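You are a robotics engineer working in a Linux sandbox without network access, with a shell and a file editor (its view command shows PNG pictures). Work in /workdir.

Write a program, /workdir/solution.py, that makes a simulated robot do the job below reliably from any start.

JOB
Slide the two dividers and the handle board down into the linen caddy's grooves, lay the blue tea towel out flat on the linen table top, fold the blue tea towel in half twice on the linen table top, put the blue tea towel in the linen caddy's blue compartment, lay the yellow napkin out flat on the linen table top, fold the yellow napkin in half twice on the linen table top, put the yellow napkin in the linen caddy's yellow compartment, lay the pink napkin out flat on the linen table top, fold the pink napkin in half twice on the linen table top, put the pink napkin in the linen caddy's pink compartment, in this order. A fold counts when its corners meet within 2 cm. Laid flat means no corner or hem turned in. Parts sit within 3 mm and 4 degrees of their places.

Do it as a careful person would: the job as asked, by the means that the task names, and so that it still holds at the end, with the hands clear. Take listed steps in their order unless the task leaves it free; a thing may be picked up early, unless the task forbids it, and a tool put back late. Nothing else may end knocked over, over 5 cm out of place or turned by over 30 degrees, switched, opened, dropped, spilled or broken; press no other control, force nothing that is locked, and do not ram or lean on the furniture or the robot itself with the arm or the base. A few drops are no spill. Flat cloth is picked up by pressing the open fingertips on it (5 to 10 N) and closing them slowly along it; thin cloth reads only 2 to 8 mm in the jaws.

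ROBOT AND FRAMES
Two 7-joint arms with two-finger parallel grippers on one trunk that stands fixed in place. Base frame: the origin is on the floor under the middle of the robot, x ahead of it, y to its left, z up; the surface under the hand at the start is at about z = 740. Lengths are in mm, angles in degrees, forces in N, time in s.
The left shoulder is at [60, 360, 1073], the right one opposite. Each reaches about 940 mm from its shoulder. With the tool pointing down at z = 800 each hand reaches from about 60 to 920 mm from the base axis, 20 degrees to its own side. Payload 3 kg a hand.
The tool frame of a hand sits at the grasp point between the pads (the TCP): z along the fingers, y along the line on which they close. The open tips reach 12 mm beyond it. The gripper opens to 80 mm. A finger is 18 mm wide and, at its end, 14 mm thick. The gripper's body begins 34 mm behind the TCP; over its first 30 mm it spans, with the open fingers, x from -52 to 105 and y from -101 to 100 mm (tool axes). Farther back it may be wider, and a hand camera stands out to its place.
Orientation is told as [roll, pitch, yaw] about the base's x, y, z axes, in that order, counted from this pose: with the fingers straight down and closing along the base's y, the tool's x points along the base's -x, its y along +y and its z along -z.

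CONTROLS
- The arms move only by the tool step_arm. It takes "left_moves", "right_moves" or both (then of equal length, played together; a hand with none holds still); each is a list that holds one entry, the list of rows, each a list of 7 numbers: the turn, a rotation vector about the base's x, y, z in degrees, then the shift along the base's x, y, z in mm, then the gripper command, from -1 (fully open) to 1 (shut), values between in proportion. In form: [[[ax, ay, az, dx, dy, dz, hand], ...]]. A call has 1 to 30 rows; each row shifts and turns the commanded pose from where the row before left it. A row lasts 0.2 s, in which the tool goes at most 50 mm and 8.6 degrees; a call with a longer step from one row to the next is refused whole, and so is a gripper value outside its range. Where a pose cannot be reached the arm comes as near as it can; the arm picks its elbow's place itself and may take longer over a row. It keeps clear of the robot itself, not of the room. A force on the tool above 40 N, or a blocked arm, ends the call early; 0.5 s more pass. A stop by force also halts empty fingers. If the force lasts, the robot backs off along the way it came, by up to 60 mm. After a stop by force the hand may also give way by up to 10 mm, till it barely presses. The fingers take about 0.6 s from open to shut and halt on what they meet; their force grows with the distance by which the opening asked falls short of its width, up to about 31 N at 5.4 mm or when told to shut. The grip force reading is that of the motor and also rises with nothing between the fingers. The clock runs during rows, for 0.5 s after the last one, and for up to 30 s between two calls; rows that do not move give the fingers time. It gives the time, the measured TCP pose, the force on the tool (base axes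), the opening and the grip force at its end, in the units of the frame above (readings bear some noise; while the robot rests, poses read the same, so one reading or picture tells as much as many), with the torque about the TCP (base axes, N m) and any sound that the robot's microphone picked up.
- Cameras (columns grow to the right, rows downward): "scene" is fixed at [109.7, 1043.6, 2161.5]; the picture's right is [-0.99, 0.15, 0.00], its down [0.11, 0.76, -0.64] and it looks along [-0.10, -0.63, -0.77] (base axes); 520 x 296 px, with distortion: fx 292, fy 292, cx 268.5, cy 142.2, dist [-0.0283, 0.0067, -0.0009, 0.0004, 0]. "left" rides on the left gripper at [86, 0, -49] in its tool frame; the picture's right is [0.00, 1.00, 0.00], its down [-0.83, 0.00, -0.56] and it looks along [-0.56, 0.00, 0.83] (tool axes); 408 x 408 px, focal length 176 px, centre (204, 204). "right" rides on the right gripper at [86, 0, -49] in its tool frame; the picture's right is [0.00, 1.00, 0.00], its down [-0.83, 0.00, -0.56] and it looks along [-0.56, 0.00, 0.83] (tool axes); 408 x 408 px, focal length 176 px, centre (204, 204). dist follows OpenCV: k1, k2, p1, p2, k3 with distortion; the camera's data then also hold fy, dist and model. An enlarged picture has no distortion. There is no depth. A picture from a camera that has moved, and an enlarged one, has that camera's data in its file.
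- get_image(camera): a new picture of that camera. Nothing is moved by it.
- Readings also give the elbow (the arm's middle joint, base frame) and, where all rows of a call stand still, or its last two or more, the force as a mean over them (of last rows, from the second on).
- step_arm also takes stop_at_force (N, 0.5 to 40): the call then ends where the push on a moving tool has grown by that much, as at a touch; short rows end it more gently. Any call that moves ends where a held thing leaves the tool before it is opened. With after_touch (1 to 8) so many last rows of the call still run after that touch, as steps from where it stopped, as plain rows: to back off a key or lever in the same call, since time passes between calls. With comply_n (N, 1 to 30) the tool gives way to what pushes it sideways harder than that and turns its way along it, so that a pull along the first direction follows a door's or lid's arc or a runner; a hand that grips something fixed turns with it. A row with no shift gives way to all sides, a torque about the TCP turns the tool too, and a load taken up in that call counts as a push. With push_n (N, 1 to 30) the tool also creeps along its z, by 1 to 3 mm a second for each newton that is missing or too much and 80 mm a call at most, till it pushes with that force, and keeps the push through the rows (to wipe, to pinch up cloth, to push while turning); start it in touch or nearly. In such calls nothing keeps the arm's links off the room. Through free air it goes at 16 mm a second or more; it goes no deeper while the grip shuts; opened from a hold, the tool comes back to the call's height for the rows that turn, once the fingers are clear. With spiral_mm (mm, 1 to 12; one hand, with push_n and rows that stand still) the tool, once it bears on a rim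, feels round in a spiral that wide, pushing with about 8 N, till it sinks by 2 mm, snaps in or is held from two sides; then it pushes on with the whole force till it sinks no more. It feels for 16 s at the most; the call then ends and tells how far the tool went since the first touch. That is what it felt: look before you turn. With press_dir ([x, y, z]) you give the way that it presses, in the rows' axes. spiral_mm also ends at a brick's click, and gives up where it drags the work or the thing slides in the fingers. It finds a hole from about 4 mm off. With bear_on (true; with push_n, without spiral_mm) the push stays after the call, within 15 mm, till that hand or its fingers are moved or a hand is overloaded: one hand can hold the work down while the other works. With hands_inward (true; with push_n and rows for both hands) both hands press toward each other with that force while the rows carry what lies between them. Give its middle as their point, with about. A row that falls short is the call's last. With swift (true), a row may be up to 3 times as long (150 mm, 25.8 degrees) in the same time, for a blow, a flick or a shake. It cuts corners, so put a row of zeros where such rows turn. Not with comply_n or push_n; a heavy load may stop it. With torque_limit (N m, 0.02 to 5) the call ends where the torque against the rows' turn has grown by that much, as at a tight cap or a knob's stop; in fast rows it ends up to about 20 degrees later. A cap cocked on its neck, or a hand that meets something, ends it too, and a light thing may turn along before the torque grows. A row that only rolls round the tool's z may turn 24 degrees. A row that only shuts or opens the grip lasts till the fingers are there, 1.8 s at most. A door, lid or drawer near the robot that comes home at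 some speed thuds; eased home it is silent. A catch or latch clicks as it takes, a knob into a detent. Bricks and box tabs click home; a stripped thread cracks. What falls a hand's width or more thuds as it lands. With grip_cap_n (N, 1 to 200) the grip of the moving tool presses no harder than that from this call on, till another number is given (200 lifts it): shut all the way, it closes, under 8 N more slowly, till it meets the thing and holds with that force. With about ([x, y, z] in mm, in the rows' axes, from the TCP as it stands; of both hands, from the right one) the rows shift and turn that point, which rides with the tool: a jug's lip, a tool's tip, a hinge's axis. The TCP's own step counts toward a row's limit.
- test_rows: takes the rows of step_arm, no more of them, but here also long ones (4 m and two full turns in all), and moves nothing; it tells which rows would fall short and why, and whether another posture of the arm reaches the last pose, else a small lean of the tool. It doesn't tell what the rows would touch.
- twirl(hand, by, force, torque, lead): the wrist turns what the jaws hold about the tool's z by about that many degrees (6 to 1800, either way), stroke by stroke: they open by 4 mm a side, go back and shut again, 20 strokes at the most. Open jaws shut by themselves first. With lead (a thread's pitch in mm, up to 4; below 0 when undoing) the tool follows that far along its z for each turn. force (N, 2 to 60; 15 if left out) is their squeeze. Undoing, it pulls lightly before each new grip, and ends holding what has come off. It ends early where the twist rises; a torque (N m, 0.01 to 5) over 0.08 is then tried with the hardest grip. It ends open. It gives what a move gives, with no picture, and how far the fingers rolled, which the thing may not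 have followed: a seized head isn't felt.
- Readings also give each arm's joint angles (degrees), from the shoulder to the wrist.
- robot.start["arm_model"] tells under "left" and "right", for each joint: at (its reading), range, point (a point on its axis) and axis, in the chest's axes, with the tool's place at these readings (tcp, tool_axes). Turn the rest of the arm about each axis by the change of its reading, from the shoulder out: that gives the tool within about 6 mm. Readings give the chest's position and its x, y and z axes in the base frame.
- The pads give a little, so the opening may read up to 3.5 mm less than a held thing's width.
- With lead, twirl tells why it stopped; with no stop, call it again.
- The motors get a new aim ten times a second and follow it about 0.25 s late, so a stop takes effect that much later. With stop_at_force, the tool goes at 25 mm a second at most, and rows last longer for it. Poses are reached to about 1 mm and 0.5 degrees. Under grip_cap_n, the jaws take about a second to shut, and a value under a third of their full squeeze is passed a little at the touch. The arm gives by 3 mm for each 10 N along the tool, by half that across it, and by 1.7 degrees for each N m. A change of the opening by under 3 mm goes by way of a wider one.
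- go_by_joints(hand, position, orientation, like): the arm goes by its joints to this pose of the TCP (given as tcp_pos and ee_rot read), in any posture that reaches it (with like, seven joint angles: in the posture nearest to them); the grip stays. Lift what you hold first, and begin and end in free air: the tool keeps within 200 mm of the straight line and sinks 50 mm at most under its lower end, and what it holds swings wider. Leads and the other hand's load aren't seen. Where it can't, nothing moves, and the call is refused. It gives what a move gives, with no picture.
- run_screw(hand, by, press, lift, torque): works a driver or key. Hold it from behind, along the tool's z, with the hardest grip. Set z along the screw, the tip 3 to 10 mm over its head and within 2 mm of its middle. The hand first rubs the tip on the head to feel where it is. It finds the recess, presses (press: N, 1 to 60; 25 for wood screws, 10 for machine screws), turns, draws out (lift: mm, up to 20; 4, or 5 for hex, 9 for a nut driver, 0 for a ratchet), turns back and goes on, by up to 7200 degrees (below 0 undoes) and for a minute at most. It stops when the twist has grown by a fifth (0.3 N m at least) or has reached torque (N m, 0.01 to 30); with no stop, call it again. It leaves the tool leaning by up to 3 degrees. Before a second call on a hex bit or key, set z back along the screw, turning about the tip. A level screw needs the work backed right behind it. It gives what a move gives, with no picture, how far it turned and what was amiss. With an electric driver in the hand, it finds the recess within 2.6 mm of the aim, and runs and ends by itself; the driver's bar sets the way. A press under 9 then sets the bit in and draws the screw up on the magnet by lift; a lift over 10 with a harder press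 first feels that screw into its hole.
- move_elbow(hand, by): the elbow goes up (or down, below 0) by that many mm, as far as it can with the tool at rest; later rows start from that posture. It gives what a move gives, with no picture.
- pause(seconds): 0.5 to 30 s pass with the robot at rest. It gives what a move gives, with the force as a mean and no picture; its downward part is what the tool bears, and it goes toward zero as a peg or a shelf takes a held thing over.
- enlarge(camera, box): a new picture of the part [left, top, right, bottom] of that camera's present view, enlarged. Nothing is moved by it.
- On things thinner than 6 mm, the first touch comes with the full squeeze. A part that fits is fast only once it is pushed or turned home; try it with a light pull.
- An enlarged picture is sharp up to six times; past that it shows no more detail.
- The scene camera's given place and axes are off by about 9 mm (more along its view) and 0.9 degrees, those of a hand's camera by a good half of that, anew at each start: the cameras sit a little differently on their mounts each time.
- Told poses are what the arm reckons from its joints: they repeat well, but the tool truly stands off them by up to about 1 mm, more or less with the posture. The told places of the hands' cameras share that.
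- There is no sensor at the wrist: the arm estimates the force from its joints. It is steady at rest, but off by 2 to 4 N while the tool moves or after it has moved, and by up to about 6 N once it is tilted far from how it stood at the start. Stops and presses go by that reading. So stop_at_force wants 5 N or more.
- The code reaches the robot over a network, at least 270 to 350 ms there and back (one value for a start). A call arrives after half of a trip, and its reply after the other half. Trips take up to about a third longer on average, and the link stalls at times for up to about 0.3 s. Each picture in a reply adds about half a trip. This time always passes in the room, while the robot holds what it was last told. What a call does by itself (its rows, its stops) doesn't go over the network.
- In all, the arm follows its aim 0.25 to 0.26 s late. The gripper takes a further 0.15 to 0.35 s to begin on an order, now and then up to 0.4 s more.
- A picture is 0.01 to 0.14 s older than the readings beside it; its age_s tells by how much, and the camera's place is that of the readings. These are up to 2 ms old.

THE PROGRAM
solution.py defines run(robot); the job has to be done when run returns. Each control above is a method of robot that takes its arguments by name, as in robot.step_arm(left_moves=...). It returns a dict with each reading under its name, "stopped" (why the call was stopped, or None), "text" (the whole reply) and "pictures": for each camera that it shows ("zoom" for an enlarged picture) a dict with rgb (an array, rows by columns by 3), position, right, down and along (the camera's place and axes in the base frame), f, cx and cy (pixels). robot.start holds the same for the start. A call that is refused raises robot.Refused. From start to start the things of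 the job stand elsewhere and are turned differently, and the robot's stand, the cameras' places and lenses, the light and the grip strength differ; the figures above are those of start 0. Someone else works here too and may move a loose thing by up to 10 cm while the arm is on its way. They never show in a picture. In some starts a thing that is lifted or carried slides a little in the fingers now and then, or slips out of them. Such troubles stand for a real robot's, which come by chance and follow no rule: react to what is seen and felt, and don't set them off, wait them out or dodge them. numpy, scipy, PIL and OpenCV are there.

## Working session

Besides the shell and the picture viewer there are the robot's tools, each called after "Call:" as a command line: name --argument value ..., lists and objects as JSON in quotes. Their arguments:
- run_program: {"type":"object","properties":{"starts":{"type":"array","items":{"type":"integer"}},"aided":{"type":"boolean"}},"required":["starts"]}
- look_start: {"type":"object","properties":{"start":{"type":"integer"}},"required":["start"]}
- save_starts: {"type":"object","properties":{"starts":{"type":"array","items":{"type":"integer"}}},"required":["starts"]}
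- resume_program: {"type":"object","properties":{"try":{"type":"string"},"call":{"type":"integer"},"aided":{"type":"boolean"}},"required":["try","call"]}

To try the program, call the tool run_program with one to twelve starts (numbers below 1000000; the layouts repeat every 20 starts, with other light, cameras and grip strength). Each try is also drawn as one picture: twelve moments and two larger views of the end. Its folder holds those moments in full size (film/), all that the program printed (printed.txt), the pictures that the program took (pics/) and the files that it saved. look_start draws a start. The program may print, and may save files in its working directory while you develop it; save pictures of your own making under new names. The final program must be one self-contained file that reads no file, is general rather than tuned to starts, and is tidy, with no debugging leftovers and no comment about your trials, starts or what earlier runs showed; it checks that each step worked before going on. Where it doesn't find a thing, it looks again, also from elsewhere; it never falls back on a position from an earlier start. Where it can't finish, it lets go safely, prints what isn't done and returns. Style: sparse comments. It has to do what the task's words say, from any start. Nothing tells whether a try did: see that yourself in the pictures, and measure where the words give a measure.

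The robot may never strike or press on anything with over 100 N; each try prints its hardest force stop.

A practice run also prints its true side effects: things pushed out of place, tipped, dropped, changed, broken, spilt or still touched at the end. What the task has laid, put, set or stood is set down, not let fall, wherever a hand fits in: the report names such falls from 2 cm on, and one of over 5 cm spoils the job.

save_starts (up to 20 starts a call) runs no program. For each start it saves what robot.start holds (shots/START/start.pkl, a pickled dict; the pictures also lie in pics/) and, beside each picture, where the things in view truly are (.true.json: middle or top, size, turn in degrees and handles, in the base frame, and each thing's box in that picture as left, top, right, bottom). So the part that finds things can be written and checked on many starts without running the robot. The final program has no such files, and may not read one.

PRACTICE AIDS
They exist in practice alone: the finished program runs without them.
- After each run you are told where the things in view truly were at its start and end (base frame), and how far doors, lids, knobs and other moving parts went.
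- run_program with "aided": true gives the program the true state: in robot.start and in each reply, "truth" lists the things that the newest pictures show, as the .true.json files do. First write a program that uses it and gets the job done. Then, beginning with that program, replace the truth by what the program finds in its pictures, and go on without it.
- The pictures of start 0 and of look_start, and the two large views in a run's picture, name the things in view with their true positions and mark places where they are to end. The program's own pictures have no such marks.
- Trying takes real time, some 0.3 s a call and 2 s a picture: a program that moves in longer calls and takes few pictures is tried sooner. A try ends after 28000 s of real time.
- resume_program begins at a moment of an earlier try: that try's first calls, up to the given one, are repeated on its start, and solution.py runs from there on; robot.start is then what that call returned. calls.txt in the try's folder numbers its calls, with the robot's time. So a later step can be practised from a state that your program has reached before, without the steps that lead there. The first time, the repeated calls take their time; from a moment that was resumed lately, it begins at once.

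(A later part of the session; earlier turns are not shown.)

```bash
cd /workdir; cat exp/dbg.py exp/k0.py exp/k2.py exp/k3.py exp/k4.py src/e_run.py tools/b.sh tools/build.sh; cat src/c1_caddy.py
```

```text
import time, pickle
np.set_printoptions(precision=1, suppress=True, linewidth=200)
T0 = time.time()
class D: n = 0; truth = None; t = 0; tag = 'pic'; now = {}
def log(*a):
    with open('log.txt', 'a') as f: print('[%4.0f %4.0f]' % (time.time() - T0, D.t), *a, file=f)
def things(name, truth=None): return [t for t in (truth or D.truth or []) if t['name'] == name]
def cs(name):
    t = things(name)
    if not t: return None
    C = np.array(t[0]['own_corners'])
    return f"{C.astype(int).tolist()} o={t[0]['lies_open']} top={t[0]['top_z']:.0f}".replace(', ', ',')
def sides(name):
    t = things(name)
    if not t: return None
    C = np.array(t[0]['own_corners']); return np.linalg.norm(C - np.roll(C, -1, 0), axis=1).astype(int).tolist()
class Spy:
    def __init__(s, robot):
        s.robot = robot; s.start = robot.start; s.Refused = robot.Refused; D.truth = robot.start.get('truth'); D.now = dict(robot.start)
    def __getattr__(s, name):
        def call(**k):
            r = getattr(s.robot, name)(**k)
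            if r.get('truth'): D.truth = r['truth']
            if 'time_s' in r and 'left_tcp_pos' in r: D.t = r['time_s']; D.now.update(r)
            if name != 'test_rows':
                if r.get('stopped') and 'stop_at_force' not in k: log('STOP', r['stopped'][:90], list(k), *([r['text'][:900]] if 'limit' in r['stopped'] else []))
                for l in r['text'].split('\n'):
                    if 'out of reach' in l: log('REACH', l[:5], l[l.find('('):][:130], D.now[l.split()[0] + '_tcp_pos'])
            for cam, p in (r.get('pictures') or {}).items():
                D.n += 1; n = 'p%03d_%s' % (D.n, D.tag)
                pickle.dump({**p, 'truth': r.get('truth'), 'hand': k.get('camera'), 'state': {a: v for a, v in D.now.items() if a not in ('pictures', 'text', 'truth', 'arm_model')}}, open(n + '.pkl', 'wb'))
            return r
        return call
def draw(plan, sh, name=None, marks=(), text=''):
    im = np.clip(plan.rgb * 1.2, 0, 255).astype(np.uint8)[..., ::-1].copy()
    P = lambda p: tuple(int(round(v)) for v in (np.array(p[:2]) - plan.low)[::-1])
    if sh is not None:
        for c in sh.corners:
            if c.quality > .15:
                cv2.circle(im, P(c.at), 3, (0, 0, 255), -1); cv2.putText(im, '%d' % min(9, c.quality * 10), P(c.at - c.inward * 16), 0, .6, (255, 255, 255), 2)
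    for t in things(name):
        for c in t['own_corners']: cv2.drawMarker(im, P(c), (255, 255, 0), cv2.MARKER_TILTED_CROSS, 12, 2)
    for m in marks: cv2.circle(im, P(m), 11, (0, 255, 0), 2)
    cv2.putText(im, text, (4, 22), 0, .7, (255, 255, 255), 2)
    cv2.imwrite('v%03d.png' % D.n, im)
LAY = [[809.0, -18.0], [721.0, -40.0], [761.0, -163.0], [770.0, -61.0], [771.0, -183.0], [824.0, -4.0], [770.0, -195.0], [811.0, -50.0], [787.0, -100.0], [671.0, 31.0], [865.0, -122.0], [824.0, -167.0], [809.0, -129.0], [785.0, 75.0], [813.0, -46.0], [720.0, -61.0], [817.0, -20.0], [832.0, -146.0], [768.0, 90.0], [771.0, -191.0]]
def layout(robot):
    c = things('caddy handle board', robot.start['truth'])[0]['centre'][:2]
    return int(np.argmin(np.linalg.norm(np.array(LAY) - c, axis=1)))
NAMES = ['blue tea towel', 'yellow napkin', 'pink napkin']
def hook(cls, name, after=None, before=None):
    f = getattr(cls, name)
    def g(self, *a, **k):
        if before: before(self, *a)
        r = f(self, *a, **k)
        if after:
            o = after(self, r, *a)
            if o is not None: return o
        return r
    setattr(cls, name, g)
def tag(t):
    def f(*a): D.tag = t
    return f
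def boards(): return [(t['centre'], t['yaw'], t['tilt']) for t in D.truth or [] if 'board' in t['name'] or 'div' in t['name']]
def C(s):
    t = things(s.cloth.name); return np.array(t[0]['own_corners']) if t else None
def op(s):
    t = things(s.cloth.name); return t[0]['lies_open'] if t else -1
def gaps(s):
    c = C(s); return c is not None and np.round([norm(c[i] - c[j]) for i, j in ((0, 1), (1, 2), (2, 3), (3, 0), (0, 2), (1, 3))]).astype(int).tolist()
def ob(o): return o and f'mid {o.middle.round()} f {o.facing:.0f} d {o.depth:.0f} w {o.width:.0f}'
def on_look(s, sh, *a):
    if D.t > D.cap: raise Failed('too long')
    D.last = (s.plan, sh, f'{s.cloth.colour[0]} {op(s)}', D.n); draw(s.plan, sh, s.cloth.name, [], D.last[2])
    pickle.dump(dict(mount=s.eyes.mount, wood=s.eyes.wood, caddy=s.table.caddy, front=s.table.front, holder=s.table.holder), open('cal.pkl', 'wb'))
    log('look', D.n, s.cloth.colour, f'area {sh.area / s.cloth.long / s.cloth.short:.2f} open {op(s)}')
def pre_pinch(s, grips):
    draw(D.last[0], D.last[1], s.cloth.name, [g.at for g in grips.values()], D.last[2])
def rel(s, facing, origin):
    c = C(s)
    return c is not None and np.round(np.c_[(c[:, :2] - origin) @ along(facing), (c[:, :2] - origin) @ along(facing + 90), c[:, 2] - 740]).astype(int).tolist()
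hook(Linen, 'look', on_look, tag('look'))
hook(Linen, 'pinch', None, pre_pinch)
hook(Linen, 'gather', lambda s, r, g: log(' pinch', s.holds(g), [(h[0], s.arms.width(h), int(w.turn[2]), round(float(s.arms.at(h)[2]))) for h, w in g.items()], D.pressed), lambda s, g: setattr(D, 'pressed', [(round(float(s.arms.force(h)[2])), round(float(s.arms.at(h)[2]), 1)) for h in g]))
hook(Linen, 'stance', lambda s, r, g: log(' grasp', round(float(g.score), 2), int(norm(np.subtract(*g.ends))), 'whole' * g.whole, 'edge' * g.side, 'OK' if r else 'no'))
hook(Linen, 'touch_down', lambda s, r, g, *a: None if r else log(' NO TOUCH', [(s.arms.at(h), w.at, s.arms.force(h)[2]) for h, w in g.items()]))
hook(Linen, 'tighten', lambda s, r, *a: log(' taut', round(r), [s.arms.width(h) for h in HANDS]))
for n in ('spread', 'smooth', 'trail', 'put_down'): hook(Linen, n, None, lambda s, *a, n=n: log(' ' + n))
hook(Linen, 'choose_lane', lambda s, r: log('LANE', s.cloth.colour, round(s.lane), 'right', round(s.table.right), 'front', round(s.table.front)), tag('lane'))
def on_flat(s, r, sh):
    o = oblong(sh); log('FLAT' if r else 'not flat', ob(o), np.linalg.norm(o.corners - np.roll(o.corners, -1, 0), axis=1).round(), np.round([sh.depth(c) for c in o.corners]), 'true', gaps(s), rel(s, o.facing, o.middle))
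hook(Linen, 'is_flat', on_flat)
hook(Linen, 'double', lambda s, o, *a: o and log('FOLD', ob(o), 'true', gaps(s), rel(s, o.facing, o.middle)))
hook(Linen, 'fold_once', lambda s, r, *a: log('fold1', bool(r))); hook(Linen, 'fold_again', lambda s, r, *a: log('fold2', bool(r)))
hook(Linen, 'scoop', lambda s, r, *a: log('scoop', r, s.arms.width('right')))
hook(Arms, 'poise', None, lambda s, h, f=0: log(' poise', f) if h == 'left' and f != 30 else None)
def on_stow(s, r, *a):
    c = placed(s.table.caddy, (COMPARTMENTS[s.cloth.colour][0], 0)); D.tag = 'stowed'
    s.eyes.go('right', (min(c[0], 720), c[1] - 20, 1060), SQUARE_ON['right'] + (0, 12, 0)); plan = s.eyes.plan('right', c - 150, c + 150, FLOOR + 4)
    draw(plan, None, s.cloth.name, [], 'stowed'); log('STOW', r, gaps(s), rel(s, 0, c), 'caddy', s.table.caddy)
hook(Linen, 'stow', on_stow)
def tb(board): return things('white divider' if board.height == 40 else 'caddy handle board')
hook(Fitter, 'find', None, tag('find')); hook(Fitter, 'rescue', None, lambda s, b, p, k: log('rescue', b.name, p.round()))
hook(Fitter, 'slide_in', lambda s, r, *a: None if r else log('NOT IN', [s.arms.width(h) for h in HANDS]))
hook(Fitter, 'fit', lambda s, r, b: log('seated', b.name, 'holder', s.table.holder.round(), [t['centre'] for t in things('slotted holder')]))
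_run = run
def run(robot):
    robot = Spy(robot); D.cap = 1700; log('layout', layout(robot) if D.truth else '?')
    try: _run(robot)
    except Exception:
        import traceback; log(traceback.format_exc()[-700:]); raise
    log('END')
def dump_boards(a, e, T, F, truth):
    ts = sorted([t for t in truth if 'board' in t['name'] or 'div' in t['name']], key=lambda t: t['centre'][0])
    T.holder = vec(*ts[1]['centre'][:2], wrap(ts[1]['yaw'] + 90, 0, 180))
    a.move({'left': a.make_room('left', 150)})
    for t, b in zip(ts, BOARDS):
        place = vec(*t['centre'][:2], t['yaw']); h = 'right'
        for lean in (0, 6, 12, 18):
            hold = F.hold_at(h, place, IN_HOLDER, b.height - 7, lean, 20); up = Way(hold.at - tool_axes(hold.turn)[:, 2] * 30 + (0, 0, 70), hold.turn, 28)
            if a.can({h: [up, hold]}): break
        a.follow({h: [up, Way(hold.at - tool_axes(hold.turn)[:, 2] * 30), hold, Way(), Way(opening=SHUT)]}, step=30)
        a.follow({h: [Way(hold.at + (0, 0, 40)), Way(hold.at + (-40, 0, 140)), Way((400, T.right - 450, 900), SQUARE_ON[h]), Way(opening=40)]})
def dump_cloth(a, T, truth, cloth):
    c = vec(*things(cloth.name, truth)[0]['centre']); h = 'left' if cloth is CLOTHS[1] else 'right'
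    a.travel({h: Way((*c[:2], 860), vec(0, 0, 0), 80)}); a.move({h: Way((*c[:2], 758))}); a.grip([h], SHUT); a.shift([h], (0, 0, 300))
    a.move({h: Way((max(300, T.front - 200), -SIDE[h] * -700 if h == 'left' else T.right - 480, 1050), SQUARE_ON[h])}); a.grip([h], 80)
def run(robot):
    robot = Spy(robot); D.cap = CAP; k = layout(robot); which = WHICH(k); log('layout', k); truth = robot.start['truth']
    a = Arms(robot); e = Eyes(robot, a)
    try:
        T = Table(a, e); F = Fitter(a, e, T); dump_boards(a, e, T, F, truth)
        for c in CLOTHS[:which]: dump_cloth(a, T, truth, c)
        Linen(CLOTHS[which], a, e, T, F.obstacles).put_away()
    except Failed as f: log('FAILED', f)
    except Exception:
        import traceback; log(traceback.format_exc()[-700:])
    log('END')
CAP = 480; WHICH = lambda k: 0


def run(robot):
    arms = Arms(robot)
    eyes = Eyes(robot, arms)
    to_do = [f'fit the {board.name}' for board in BOARDS] + [f'lay out, fold and stow the {cloth.name}' for cloth in CLOTHS]
    try:
        table = Table(arms, eyes)
        fitter = Fitter(arms, eyes, table)
        for board in BOARDS:
            fitter.fit(board)
            del to_do[0]
        for cloth in CLOTHS:
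            Linen(cloth, arms, eyes, table, fitter.obstacles).put_away()
            del to_do[0]
    except (Failed, robot.Refused) as reason:
        print(f'Stopped: {reason}. Not done: {"; ".join(to_do)}.')
    arms.grip(HANDS, 50)
    arms.rise(TABLE + 250)
#!/bin/sh
cd /workdir; cat src/*.py exp/dbg.py "$@" > solution.py; python3 -m py_compile solution.py
#!/bin/sh
# build.sh [experiment file]: the sources, plus the debug hooks and an experiment if given
cd /workdir
if [ -n "$1" ]; then cat src/*.py exp/dbg.py "$1" > solution.py; else cat src/*.py > solution.py; fi
python3 -m py_compile solution.py


FLOOR = TABLE + 8
RIM = TABLE + 48
CADDY = vec(262, 125)
PATCH = vec(50, 85)
MOUNT_DOUBT = vec(4, 4, 8, 0.6, 0.6, 0.6)
# Each compartment's place along the caddy, and its patch's tint against the caddy's green.
COMPARTMENTS = {'yellow': (-166.0, vec(0.24, -0.44)), 'blue': (0.0, vec(-0.17, 0.39)), 'pink': (166.0, vec(0.44, 0.19))}
# The gripper's body, back, camera and wrist: their span in the tool's x, half width and end in z.
HAND_PARTS = ((-24, 24, 101, -34), (-52, 0, 18, -34), (0, 105, 18, -40), (-70, 105, 101, -100))
SQUARE = np.array([(-1, -1), (1, -1), (1, 1), (-1, 1)], float)


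def placed(pose, points):
    """Points given in the frame (x, y, heading), in the base frame."""
    points = np.asarray(points, float)
    return pose[:2] + points[..., :1] * along(pose[2]) + points[..., 1:2] * along(pose[2] + 90)


def raised(points, z):
    points = np.asarray(points, float)[..., :2]
    return np.concatenate([points, np.full(points.shape[:-1] + (1,), z)], -1)


def strung(*points):
    """Points every few mm along the line through these."""
    return np.concatenate([np.linspace(a, b, int(norm(np.subtract(a, b)) / 4) + 2) for a, b in zip(points, points[1:])])


def touches(points, way, opening, margin=4.0):
    """True if the hand would touch the table or one of these points on its way in to this way point."""
    axes = tool_axes(way.turn)
    x, y, z = ((points - way.at) @ axes).T
    hit = (np.abs(x) < 9 + margin) & (np.abs(y) < opening / 2 + 18 + margin - 0.3 * z) & (z < TIP + margin / 2)
    for first, last, half, depth in HAND_PARTS:
        hit |= (x > first - margin) & (x < last + margin) & (np.abs(y) < half + margin) & (z < margin + depth)
        hit |= min((way.at + axes @ (a, b, depth))[2] for a in (first, last) for b in (-half, half)) < TABLE + margin
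    return bool(hit.any())


def spot_caddy(view):
    """The caddy's rough pose from its three patches, or None."""
    plan = Plan(view, (100, -800), (1200, 400), FLOOR, 4)
    tint = np.where(plan.seen[..., None], cv2.blur(chroma(plan.rgb), (7, 7)), np.nan)
    best, pose = 0.45, None
    for angle in range(-30, 31, 4):
        def seen_at(*point):
            return np.roll(tint, -np.rint(placed(vec(0, 0, angle), point) / 4).astype(int), (0, 1))

        shares = []
        for place, contrast in COMPARTMENTS.values():
            for x, y in SQUARE:
                step = seen_at(place + 24 * x, 55 * y) - seen_at(place + 70 * x, 55 * y)
                shares.append(np.clip(1 - np.linalg.norm(step - contrast, axis=-1) / norm(contrast), 0, 1))
        score = cv2.blur(np.nan_to_num(shares).mean(0), (3, 13))
        if score.max() > best:
            best, pose = score.max(), vec(*plan.xy[np.unravel_index(score.argmax(), score.shape)], angle)
    return pose


def patch_levels(view, covered=()):
    tint = chroma(view.rgb, 0.7)
    return {colour: tint @ contrast / (contrast @ contrast)
            for colour, (_, contrast) in COMPARTMENTS.items() if colour not in covered}


def patches(view, levels, pose):
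    """The scene of the coloured patches in one view."""
    return [(view, raised(placed(pose, SQUARE * PATCH + (COMPARTMENTS[colour][0], 0)), FLOOR), level)
            for colour, level in levels.items()]


class Table:
    """Where the caddy stands and which part of the table top is free to work on."""

    def __init__(self, arms, eyes):
        self.arms, self.eyes = arms, eyes
        self.filled, self.holder = [], None
        self.caddy = self.find_caddy()
        views = self.calibrate()
        self.front = self.front_edge(views['right'][::2])
        self.back = self.front + 325
        for hand in HANDS:
            plan = Plan(views[hand][0], (self.front + 10, self.right + 15), (self.back, self.right + 300), TABLE, 2)
            eyes.wood[hand] = commonest(chroma(plan.rgb)[plan.seen])

    @property
    def right(self):
        return placed(self.caddy, SQUARE * CADDY)[:, 1].max()

    def fixtures(self):
        """Points along the top edges of the caddy and of the leaflet behind the work place."""
        rim = strung(*raised(placed(self.caddy, SQUARE[[0, 1, 2, 3, 0]] * CADDY), RIM))
        handle = strung(*raised(placed(self.caddy, [(CADDY[0] - 8, -100), (CADDY[0] - 8, 100)]), RIM + 30))
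        leaflet = [strung((self.front + 495, self.right + 90, z), (self.front + 495, self.right + 560, z))
                   for z in np.arange(TABLE, TABLE + 280, 20)]
        return np.concatenate([rim, handle, *leaflet])

    def find_caddy(self):
        pose = spot_caddy(View(self.arms.robot.start['pictures']['right']))
        for camera in ((420, -380, 1180), (600, -300, 1180), (350, -150, 1180)):
            if pose is None:
                self.eyes.go('right', camera, vec(0, 15, 0))
                pose = spot_caddy(self.eyes.whole('right'))
        if pose is None:
            raise Failed('the caddy is not to be seen')
        return pose

    def calibrate(self):
        """Measures the caddy's pose and both cameras' mounts from several sides; gives the views."""
        x, y, _ = self.caddy
        stations = {'right': [((x - 200, y + 50, 1050), (0, 18, 0)), ((x - 80, y - 70, 990), (0, 14, 90)),
                              ((x, y - 20, 1040), (0, 10, 160))],
                    'left': [((x - 240, max(y + 210, -170), 1080), (0, 0, -55)),
                             ((x - 80, max(y + 250, -110), 1100), (0, 0, -115))]}
        views = {hand: [] for hand in HANDS}
        for hand, poses in stations.items():
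            for camera, turn in poses:
                self.eyes.go(hand, camera, vec(*turn))
                views[hand].append(self.eyes.whole(hand))
        levels = {view: patch_levels(view) for hand in HANDS for view in views[hand]}

        def scene(values):
            items = []
            for hand, mount in zip(HANDS, values[3:].reshape(2, 6)):
                for view in views[hand]:
                    view.correct(mount)
                    items += patches(view, levels[view], values[:3])
            return items

        found, agreeing = fit_outlines(np.r_[self.caddy, np.zeros(12)], np.r_[30, 30, 10, MOUNT_DOUBT, MOUNT_DOUBT],
                                       scene, (24, 12, 5, 3))
        if agreeing < 400:
            raise Failed('the caddy could not be measured')
        self.caddy = found[:3]
        self.eyes.mount = dict(zip(HANDS, found[3:].reshape(2, 6)))
        return views

    def front_edge(self, views):
        """The table's near edge: where it cuts off the dark stand of the robot in every view."""
        end = placed(self.caddy, SQUARE * CADDY)[:, 0].min()
        steps = []
        for view in views:
            plan = Plan(view, (end - 150, self.caddy[1] - 100), (end - 4, self.caddy[1] + 280), TABLE)
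            light = plan.rgb[..., 0] / (plan.rgb[-10:, :, 0].mean() + 1)
            both = plan.seen[6:] & plan.seen[:-6]
            steps.append(((light[6:] - light[:-6]) * both).mean(1))
        return plan.low[0] + 3 + int(np.argmax(np.min(steps, 0)))

    def measure_caddy(self, hand):
        """Updates the caddy's pose from where the hand stands; true if the patches were seen."""
        view = self.eyes.whole(hand)
        levels, mount = patch_levels(view, self.filled), self.eyes.mount[hand]

        def scene(values):
            view.correct(mount + np.r_[view.told[1][2] * values[3], 0, 0, 0])
            return patches(view, levels, values[:3])

        found, agreeing = fit_outlines(np.r_[self.caddy, 0], (20, 20, 5, 1), scene, (16, 6, 2.5))
        if agreeing > 55:
            self.caddy = found[:3]
        return agreeing > 55

    def refind_caddy(self):
        for aside in ((-110, -60), (0, -20), (-180, 30)):
            self.eyes.go('right', raised(self.caddy[:2] + aside, 1100), vec(0, 15, 90))
            if self.measure_caddy('right'):
                return
            pose = spot_caddy(self.eyes.whole('right'))
            if pose is not None:
                self.caddy = pose
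        raise Failed('the caddy is not to be seen')
```

Call:
run_program --starts '[160,161,162,164,165,169,170,173]' --aided true

```text
start 160: the program ran to its end; ended at 452 s after 185 calls; force stops 1, the hardest at 40 N; side effects: ln divider0 on the floor; ln divider1 on the floor; picture: runs/040_start160/film.png
truly, at the start (base frame, mm): caddy handle board middle [809.0, -18.0, 780.0], turned -91.0 degrees; white divider middle [733.0, -16.0, 765.0], turned -91.0 degrees; white divider middle [771.0, -17.0, 765.0], turned -91.0 degrees; blue tea towel middle [599.0, 7.0, 757.0], its own corners [[565.0, 61.0, 741.0], [482.0, -31.0, 741.0], [678.0, -35.0, 741.0], [622.0, 133.0, 741.0]], 40% lying open; linen table top top [724.0, -11.0, 740.0], turned -90.0 degrees; linen caddy's blue compartment top [676.0, -395.0, 748.0], turned -90.0 degrees; yellow napkin middle [493.0, 292.0, 757.0], its own corners [[410.0, 374.0, 744.0], [403.0, 261.0, 741.0], [506.0, 206.0, 741.0], [608.0, 329.0, 744.0]], 34% lying open; linen caddy's yellow compartment top [510.0, -395.0, 748.0], turned -90.0 degrees; pink napkin middle [717.0, 392.0, 756.0], its own corners [[726.0, 502.0, 741.0], [744.0, 440.0, 741.0], [769.0, 370.0, 751.0], [646.0, 418.0, 741.0]], 29% lying open; linen caddy's pink compartment top [842.0, -395.0, 748.0], turned -90.0 degrees; linen caddy middle [676.0, -395.0, 779.0], turned -90.0 degrees; slotted holder middle [771.0, -17.0, 748.0], turned -91.0 degrees
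truly, at the end (base frame, mm): caddy handle board middle [837.0, -21.0, 780.0], turned -94.0 degrees; white divider middle [374.0, -702.0, 3.0], turned -88.0 degrees; white divider middle [438.0, -712.0, 3.0], turned -87.0 degrees; blue tea towel middle [674.0, -407.0, 754.0], its own corners [[605.0, -323.0, 751.0], [650.0, -297.0, 749.0], [612.0, -310.0, 749.0], [605.0, -325.0, 752.0]], 27% lying open; linen table top top [724.0, -11.0, 740.0], turned -90.0 degrees; linen caddy's blue compartment top [676.0, -395.0, 748.0], turned -90.0 degrees; yellow napkin middle [493.0, 292.0, 757.0], its own corners [[410.0, 374.0, 744.0], [403.0, 261.0, 741.0], [506.0, 206.0, 741.0], [608.0, 329.0, 744.0]], 34% lying open; linen caddy's yellow compartment top [510.0, -395.0, 748.0], turned -90.0 degrees; pink napkin middle [717.0, 392.0, 756.0], its own corners [[726.0, 502.0, 741.0], [744.0, 440.0, 741.0], [769.0, 370.0, 751.0], [646.0, 418.0, 741.0]], 29% lying open; linen caddy's pink compartment top [842.0, -395.0, 748.0], turned -90.0 degrees; linen caddy middle [676.0, -395.0, 779.0], turned -90.0 degrees; slotted holder middle [794.0, -17.0, 748.0], turned -94.0 degrees

start 161: the program ran to its end; ended at 511 s after 219 calls; force stops 0; side effects: ln end on the floor; ln divider0 on the floor; ln divider1 on the floor; picture: runs/040_start161/film.png
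truly, at the start (base frame, mm): caddy handle board middle [721.0, -40.0, 780.0], turned -77.0 degrees; white divider middle [646.0, -56.0, 765.0], turned -77.0 degrees; white divider middle [684.0, -48.0, 765.0], turned -77.0 degrees; blue tea towel middle [499.0, 57.0, 756.0], its own corners [[465.0, 111.0, 741.0], [382.0, 19.0, 741.0], [577.0, 15.0, 741.0], [522.0, 183.0, 741.0]], 40% lying open; linen table top top [624.0, 39.0, 740.0], turned -90.0 degrees; linen caddy's blue compartment top [576.0, -345.0, 748.0], turned -90.0 degrees; yellow napkin middle [414.0, 425.0, 755.0], its own corners [[342.0, 514.0, 741.0], [320.0, 363.0, 741.0], [446.0, 358.0, 744.0], [522.0, 471.0, 743.0]], 36% lying open; linen caddy's yellow compartment top [410.0, -345.0, 748.0], turned -90.0 degrees; pink napkin middle [687.0, 336.0, 755.0], its own corners [[675.0, 449.0, 741.0], [702.0, 384.0, 741.0], [739.0, 240.0, 741.0], [637.0, 363.0, 741.0]], 31% lying open; linen caddy's pink compartment top [742.0, -345.0, 748.0], turned -90.0 degrees; slotted holder middle [684.0, -48.0, 748.0], turned -77.0 degrees; linen caddy middle [576.0, -345.0, 779.0], turned -90.0 degrees; caddy leaflet middle [868.0, 100.0, 873.0], turned -90.0 degrees
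truly, at the end (base frame, mm): caddy handle board middle [491.0, -600.0, 6.0], turned -64.0 degrees; white divider middle [370.0, -644.0, 3.0], turned -85.0 degrees; white divider middle [428.0, -646.0, 3.0], turned -87.0 degrees; blue tea towel middle [424.0, 37.0, 741.0], its own corners [[550.0, 233.0, 741.0], [554.0, -159.0, 741.0], [299.0, -160.0, 744.0], [296.0, 230.0, 744.0]], 100% lying open; linen table top top [624.0, 39.0, 740.0], turned -90.0 degrees; linen caddy's blue compartment top [576.0, -345.0, 748.0], turned -90.0 degrees; yellow napkin middle [414.0, 425.0, 755.0], its own corners [[342.0, 514.0, 741.0], [320.0, 363.0, 741.0], [446.0, 358.0, 744.0], [522.0, 471.0, 743.0]], 36% lying open; linen caddy's yellow compartment top [410.0, -345.0, 748.0], turned -90.0 degrees; pink napkin middle [687.0, 336.0, 755.0], its own corners [[675.0, 449.0, 741.0], [702.0, 384.0, 741.0], [739.0, 240.0, 741.0], [637.0, 363.0, 741.0]], 31% lying open; linen caddy's pink compartment top [742.0, -345.0, 748.0], turned -90.0 degrees; linen caddy middle [576.0, -345.0, 779.0], turned -90.0 degrees

start 162: the program ran to its end; ended at 328 s after 134 calls; force stops 0; side effects: ln end on the floor; ln divider0 on the floor; ln divider1 on the floor; picture: runs/040_start162/film.png
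truly, at the start (base frame, mm): caddy handle board middle [761.0, -163.0, 780.0], turned -87.0 degrees; white divider middle [685.0, -167.0, 765.0], turned -87.0 degrees; white divider middle [723.0, -165.0, 765.0], turned -87.0 degrees; blue tea towel middle [550.0, -43.0, 756.0], its own corners [[515.0, 11.0, 741.0], [432.0, -81.0, 741.0], [628.0, -85.0, 741.0], [572.0, 83.0, 741.0]], 40% lying open; linen table top top [674.0, -61.0, 740.0], turned -90.0 degrees; linen caddy's blue compartment top [626.0, -445.0, 748.0], turned -90.0 degrees; yellow napkin middle [472.0, 366.0, 758.0], its own corners [[394.0, 448.0, 756.0], [367.0, 343.0, 741.0], [467.0, 282.0, 742.0], [596.0, 399.0, 744.0]], 34% lying open; linen caddy's yellow compartment top [460.0, -445.0, 748.0], turned -90.0 degrees; pink napkin middle [706.0, 339.0, 756.0], its own corners [[730.0, 448.0, 741.0], [712.0, 367.0, 742.0], [751.0, 246.0, 742.0], [647.0, 366.0, 741.0]], 29% lying open; linen caddy's pink compartment top [792.0, -445.0, 748.0], turned -90.0 degrees; slotted holder middle [723.0, -165.0, 748.0], turned -87.0 degrees; linen caddy middle [626.0, -445.0, 779.0], turned -90.0 degrees; caddy leaflet middle [927.0, -22.0, 873.0], turned -90.0 degrees
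truly, at the end (base frame, mm): caddy handle board middle [365.0, -775.0, 9.0], turned -98.0 degrees; white divider middle [420.0, -754.0, 3.0], turned -89.0 degrees; white divider middle [378.0, -804.0, 3.0], turned -90.0 degrees; blue tea towel middle [626.0, -449.0, 754.0], its own corners [[573.0, -354.0, 752.0], [572.0, -356.0, 751.0], [571.0, -349.0, 749.0], [575.0, -373.0, 766.0]], 25% lying open; linen table top top [674.0, -61.0, 740.0], turned -90.0 degrees; linen caddy's blue compartment top [626.0, -445.0, 748.0], turned -90.0 degrees; yellow napkin middle [472.0, 366.0, 758.0], its own corners [[394.0, 448.0, 756.0], [367.0, 343.0, 741.0], [467.0, 282.0, 742.0], [596.0, 399.0, 744.0]], 34% lying open; linen caddy's yellow compartment top [460.0, -445.0, 748.0], turned -90.0 degrees; pink napkin middle [706.0, 339.0, 756.0], its own corners [[730.0, 448.0, 741.0], [712.0, 367.0, 742.0], [751.0, 246.0, 742.0], [647.0, 366.0, 741.0]], 29% lying open; linen caddy's pink compartment top [792.0, -445.0, 748.0], turned -90.0 degrees; linen caddy middle [626.0, -445.0, 779.0], turned -90.0 degrees; slotted holder middle [722.0, -164.0, 748.0], turned -87.0 degrees

start 164: the program ran to its end; ended at 479 s after 196 calls; force stops 1, the hardest at 40 N; side effects: ln end on the floor; ln divider0 on the floor; ln divider1 on the floor; picture: runs/040_start164/film.png
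truly, at the start (base frame, mm): caddy handle board middle [771.0, -183.0, 780.0], turned -86.0 degrees; white divider middle [695.0, -188.0, 765.0], turned -86.0 degrees; white divider middle [733.0, -186.0, 765.0], turned -86.0 degrees; blue tea towel middle [550.0, -93.0, 756.0], its own corners [[515.0, -39.0, 741.0], [432.0, -131.0, 741.0], [628.0, -135.0, 741.0], [572.0, 33.0, 741.0]], 41% lying open; linen table top top [674.0, -111.0, 740.0], turned -90.0 degrees; linen caddy's blue compartment top [626.0, -495.0, 748.0], turned -90.0 degrees; yellow napkin middle [477.0, 221.0, 757.0], its own corners [[418.0, 308.0, 741.0], [379.0, 180.0, 741.0], [504.0, 148.0, 741.0], [598.0, 246.0, 741.0]], 31% lying open; linen caddy's yellow compartment top [460.0, -495.0, 748.0], turned -90.0 degrees; pink napkin middle [741.0, 259.0, 757.0], its own corners [[762.0, 385.0, 769.0], [744.0, 314.0, 741.0], [786.0, 149.0, 741.0], [654.0, 245.0, 741.0]], 32% lying open; linen caddy's pink compartment top [792.0, -495.0, 748.0], turned -90.0 degrees; linen caddy middle [626.0, -495.0, 779.0], turned -90.0 degrees; slotted holder middle [733.0, -186.0, 748.0], turned -86.0 degrees
truly, at the end (base frame, mm): caddy handle board middle [355.0, -803.0, 15.0], turned -90.0 degrees; white divider middle [362.0, -795.0, 3.0], turned -89.0 degrees; white divider middle [360.0, -795.0, 9.0], turned -88.0 degrees; blue tea towel middle [622.0, -507.0, 753.0], its own corners [[567.0, -413.0, 749.0], [562.0, -416.0, 753.0], [560.0, -415.0, 751.0], [565.0, -415.0, 750.0]], 24% lying open; linen table top top [674.0, -111.0, 740.0], turned -90.0 degrees; linen caddy's blue compartment top [626.0, -495.0, 748.0], turned -90.0 degrees; yellow napkin middle [477.0, 221.0, 757.0],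 its own corners [[418.0, 308.0, 741.0], [379.0, 180.0, 741.0], [504.0, 148.0, 741.0], [598.0, 246.0, 741.0]], 31% lying open; linen caddy's yellow compartment top [460.0, -495.0, 748.0], turned -90.0 degrees; pink napkin middle [741.0, 259.0, 757.0], its own corners [[762.0, 385.0, 769.0], [744.0, 314.0, 741.0], [786.0, 149.0, 741.0], [654.0, 245.0, 741.0]], 32% lying open; linen caddy's pink compartment top [792.0, -495.0, 748.0], turned -90.0 degrees; linen caddy middle [626.0, -495.0, 779.0], turned -90.0 degrees; slotted holder middle [733.0, -185.0, 748.0], turned -86.0 degrees

start 165: the program ran to its end; ended at 291 s after 114 calls; force stops 0; side effects: ln divider0 on the floor; ln divider1 on the floor; picture: runs/040_start165/film.png
truly, at the start (base frame, mm): caddy handle board middle [824.0, -4.0, 780.0], turned -82.0 degrees; white divider middle [749.0, -14.0, 765.0], turned -82.0 degrees; white divider middle [786.0, -9.0, 765.0], turned -82.0 degrees; blue tea towel middle [600.0, 107.0, 756.0], its own corners [[565.0, 161.0, 741.0], [482.0, 69.0, 741.0], [678.0, 65.0, 741.0], [622.0, 233.0, 741.0]], 41% lying open; linen table top top [724.0, 89.0, 740.0], turned -90.0 degrees; linen caddy's blue compartment top [676.0, -295.0, 748.0], turned -90.0 degrees; yellow napkin middle [511.0, 472.0, 757.0], its own corners [[441.0, 556.0, 744.0], [425.0, 431.0, 741.0], [553.0, 402.0, 741.0], [628.0, 495.0, 741.0]], 29% lying open; linen caddy's yellow compartment top [510.0, -295.0, 748.0], turned -90.0 degrees; pink napkin middle [764.0, 453.0, 756.0], its own corners [[762.0, 580.0, 741.0], [782.0, 491.0, 741.0], [805.0, 321.0, 741.0], [705.0, 458.0, 744.0]], 39% lying open; linen caddy's pink compartment top [842.0, -295.0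, 748.0], turned -90.0 degrees; linen caddy middle [676.0, -295.0, 779.0], turned -90.0 degrees; slotted holder middle [786.0, -9.0, 748.0], turned -82.0 degrees
truly, at the end (base frame, mm): caddy handle board middle [821.0, -1.0, 780.0], turned -82.0 degrees; white divider middle [421.0, -589.0, 3.0], turned -90.0 degrees; white divider middle [322.0, -598.0, 3.0], turned -93.0 degrees; blue tea towel middle [677.0, -302.0, 760.0], its own corners [[607.0, -225.0, 751.0], [665.0, -217.0, 749.0], [616.0, -212.0, 749.0], [628.0, -208.0, 757.0]], 23% lying open; linen table top top [724.0, 89.0, 740.0], turned -90.0 degrees; linen caddy's blue compartment top [676.0, -295.0, 748.0], turned -90.0 degrees; yellow napkin middle [511.0, 472.0, 757.0], its own corners [[441.0, 556.0, 744.0], [425.0, 431.0, 741.0], [553.0, 402.0, 741.0], [628.0, 495.0, 741.0]], 29% lying open; linen caddy's yellow compartment top [510.0, -295.0, 748.0], turned -90.0 degrees; pink napkin middle [764.0, 453.0, 756.0], its own corners [[762.0, 580.0, 741.0], [782.0, 491.0, 741.0], [805.0, 321.0, 741.0], [705.0, 458.0, 744.0]], 39% lying open; linen caddy's pink compartment top [842.0, -295.0, 748.0], turned -90.0 degrees; linen caddy middle [676.0, -295.0, 779.0], turned -90.0 degrees; slotted holder middle [789.0, -7.0, 748.0], turned -82.0 degrees

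start 169: the program ran to its end; ended at 498 s after 231 calls; force stops 3, the hardest at 40 N; side effects: ln end on the floor; ln divider0 on the floor; ln divider1 on the floor; picture: runs/040_start169/film.png
truly, at the start (base frame, mm): caddy handle board middle [671.0, 31.0, 780.0], turned -88.0 degrees; white divider middle [595.0, 29.0, 765.0], turned -88.0 degrees; white divider middle [633.0, 30.0, 765.0], turned -88.0 degrees; blue tea towel middle [450.0, 157.0, 756.0], its own corners [[415.0, 211.0, 741.0], [332.0, 119.0, 741.0], [528.0, 114.0, 741.0], [472.0, 283.0, 741.0]], 41% lying open; linen table top top [574.0, 139.0, 740.0], turned -90.0 degrees; linen caddy's blue compartment top [526.0, -245.0, 748.0], turned -90.0 degrees; yellow napkin middle [358.0, 530.0, 757.0], its own corners [[260.0, 586.0, 741.0], [296.0, 460.0, 741.0], [401.0, 467.0, 741.0], [465.0, 592.0, 746.0]], 32% lying open; linen caddy's yellow compartment top [360.0, -245.0, 748.0], turned -90.0 degrees; pink napkin middle [622.0, 498.0, 756.0], its own corners [[675.0, 606.0, 753.0], [643.0, 555.0, 741.0], [635.0, 372.0, 741.0], [567.0, 533.0, 741.0]], 29% lying open; linen caddy's pink compartment top [692.0, -245.0, 748.0], turned -90.0 degrees; linen caddy middle [526.0, -245.0, 779.0], turned -90.0 degrees; slotted holder middle [633.0, 30.0, 748.0], turned -88.0 degrees
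truly, at the end (base frame, mm): caddy handle board middle [437.0, -575.0, 9.0], turned -91.0 degrees; white divider middle [376.0, -554.0, 3.0], turned -89.0 degrees; white divider middle [435.0, -550.0, 3.0], turned -91.0 degrees; blue tea towel middle [378.0, 79.0, 750.0], its own corners [[340.0, -50.0, 742.0], [377.0, 236.0, 743.0], [422.0, 280.0, 746.0], [282.0, 60.0, 747.0]], 39% lying open; linen table top top [574.0, 139.0, 740.0], turned -90.0 degrees; linen caddy's blue compartment top [526.0, -245.0, 748.0], turned -90.0 degrees; yellow napkin middle [358.0, 530.0, 757.0], its own corners [[260.0, 586.0, 741.0], [296.0, 460.0, 741.0], [401.0, 467.0, 741.0], [465.0, 592.0, 746.0]], 32% lying open; linen caddy's yellow compartment top [360.0, -245.0, 748.0], turned -90.0 degrees; pink napkin middle [622.0, 498.0, 756.0], its own corners [[675.0, 606.0, 753.0], [643.0, 555.0, 741.0], [635.0, 372.0, 741.0], [567.0, 533.0, 741.0]], 29% lying open; linen caddy's pink compartment top [692.0, -245.0, 748.0], turned -90.0 degrees; linen caddy middle [526.0, -245.0, 779.0], turned -90.0 degrees; slotted holder middle [634.0, 30.0, 748.0], turned -89.0 degrees

start 170: the program ran to its end; ended at 421 s after 170 calls; force stops 1, the hardest at 40 N; side effects: ln divider1 on the floor; picture: runs/040_start170/film.png
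truly, at the start (base frame, mm): caddy handle board middle [865.0, -122.0, 780.0], turned -88.0 degrees; white divider middle [789.0, -124.0, 765.0], turned -88.0 degrees; white divider middle [827.0, -123.0, 765.0], turned -88.0 degrees; blue tea towel middle [650.0, 7.0, 756.0], its own corners [[615.0, 61.0, 741.0], [532.0, -31.0, 741.0], [728.0, -35.0, 741.0], [672.0, 133.0, 741.0]], 41% lying open; linen table top top [774.0, -11.0, 740.0], turned -90.0 degrees; linen caddy's blue compartment top [726.0, -395.0, 748.0], turned -90.0 degrees; yellow napkin middle [543.0, 402.0, 755.0], its own corners [[449.0, 478.0, 742.0], [440.0, 372.0, 741.0], [555.0, 316.0, 741.0], [667.0, 415.0, 746.0]], 36% lying open; linen caddy's yellow compartment top [560.0, -395.0, 748.0], turned -90.0 degrees; pink napkin middle [783.0, 343.0, 756.0], its own corners [[772.0, 457.0, 742.0], [792.0, 372.0, 741.0], [817.0, 223.0, 741.0], [707.0, 372.0, 741.0]], 36% lying open; linen caddy's pink compartment top [892.0, -395.0, 748.0], turned -90.0 degrees; linen caddy middle [726.0, -395.0, 779.0], turned -90.0 degrees; slotted holder middle [827.0, -123.0, 748.0], turned -88.0 degrees
truly, at the end (base frame, mm): caddy handle board middle [897.0, -119.0, 780.0], turned -92.0 degrees; white divider middle [818.0, -126.0, 765.0], turned -92.0 degrees; white divider middle [380.0, -699.0, 3.0], turned -88.0 degrees; blue tea towel middle [721.0, -400.0, 756.0], its own corners [[640.0, -335.0, 755.0], [667.0, -341.0, 749.0], [656.0, -304.0, 753.0], [678.0, -298.0, 753.0]], 26% lying open; linen table top top [774.0, -11.0, 740.0], turned -90.0 degrees; linen caddy's blue compartment top [726.0, -395.0, 748.0], turned -90.0 degrees; yellow napkin middle [543.0, 402.0, 755.0], its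 own corners [[449.0, 478.0, 742.0], [440.0, 372.0, 741.0], [555.0, 316.0, 741.0], [667.0, 415.0, 746.0]], 36% lying open; linen caddy's yellow compartment top [560.0, -395.0, 748.0], turned -90.0 degrees; pink napkin middle [783.0, 343.0, 756.0], its own corners [[772.0, 457.0, 742.0], [792.0, 372.0, 741.0], [817.0, 223.0, 741.0], [707.0, 372.0, 741.0]], 36% lying open; linen caddy's pink compartment top [892.0, -395.0, 748.0], turned -90.0 degrees; linen caddy middle [726.0, -395.0, 779.0], turned -90.0 degrees; slotted holder middle [854.0, -118.0, 748.0], turned -92.0 degrees

start 173: the program ran to its end; ended at 503 s after 208 calls; force stops 0; side effects: ln divider0 on the floor; picture: runs/040_start173/film.png
truly, at the start (base frame, mm): caddy handle board middle [785.0, 74.0, 780.0], turned -90.0 degrees; white divider middle [709.0, 74.0, 765.0], turned -90.0 degrees; white divider middle [747.0, 74.0, 765.0], turned -90.0 degrees; blue tea towel middle [550.0, 156.0, 756.0], its own corners [[515.0, 211.0, 741.0], [432.0, 119.0, 741.0], [628.0, 114.0, 741.0], [572.0, 283.0, 741.0]], 41% lying open; linen table top top [674.0, 139.0, 740.0], turned -90.0 degrees; linen caddy's blue compartment top [626.0, -245.0, 748.0], turned -90.0 degrees; yellow napkin middle [474.0, 441.0, 760.0], its own corners [[392.0, 515.0, 744.0], [398.0, 393.0, 741.0], [482.0, 357.0, 741.0], [597.0, 485.0, 743.0]], 33% lying open; linen caddy's yellow compartment top [460.0, -245.0, 748.0], turned -90.0 degrees; pink napkin middle [727.0, 468.0, 753.0], its own corners [[732.0, 581.0, 741.0], [745.0, 518.0, 741.0], [721.0, 311.0, 741.0], [661.0, 522.0, 741.0]], 43% lying open; linen caddy's pink compartment top [792.0, -245.0, 748.0], turned -90.0 degrees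; slotted holder middle [747.0, 74.0, 748.0], turned -90.0 degrees; linen caddy middle [626.0, -245.0, 779.0], turned -90.0 degrees; caddy leaflet middle [918.0, 200.0, 873.0], turned -90.0 degrees
truly, at the end (base frame, mm): caddy handle board middle [793.0, 76.0, 780.0], turned -90.0 degrees; white divider middle [392.0, -549.0, 3.0], turned -89.0 degrees; white divider middle [541.0, -258.0, 786.0], turned -89.0 degrees; blue tea towel middle [475.0, 141.0, 741.0], its own corners [[603.0, 335.0, 742.0], [603.0, -54.0, 741.0], [347.0, -55.0, 743.0], [352.0, 337.0, 743.0]], 99% lying open; linen table top top [674.0, 139.0, 740.0], turned -90.0 degrees; linen caddy's blue compartment top [626.0, -245.0, 748.0], turned -90.0 degrees; yellow napkin middle [474.0, 441.0, 760.0], its own corners [[392.0, 515.0, 744.0], [398.0, 393.0, 741.0], [482.0, 357.0, 741.0], [597.0, 485.0, 743.0]], 33% lying open; linen caddy's yellow compartment top [460.0, -245.0, 748.0], turned -90.0 degrees; pink napkin middle [727.0, 468.0, 753.0], its own corners [[732.0, 581.0, 741.0], [745.0, 518.0, 741.0], [721.0, 311.0, 741.0], [661.0, 522.0, 741.0]], 43% lying open; linen caddy's pink compartment top [792.0, -245.0, 748.0], turned -90.0 degrees; linen caddy middle [626.0, -245.0, 779.0], turned -90.0 degrees
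```

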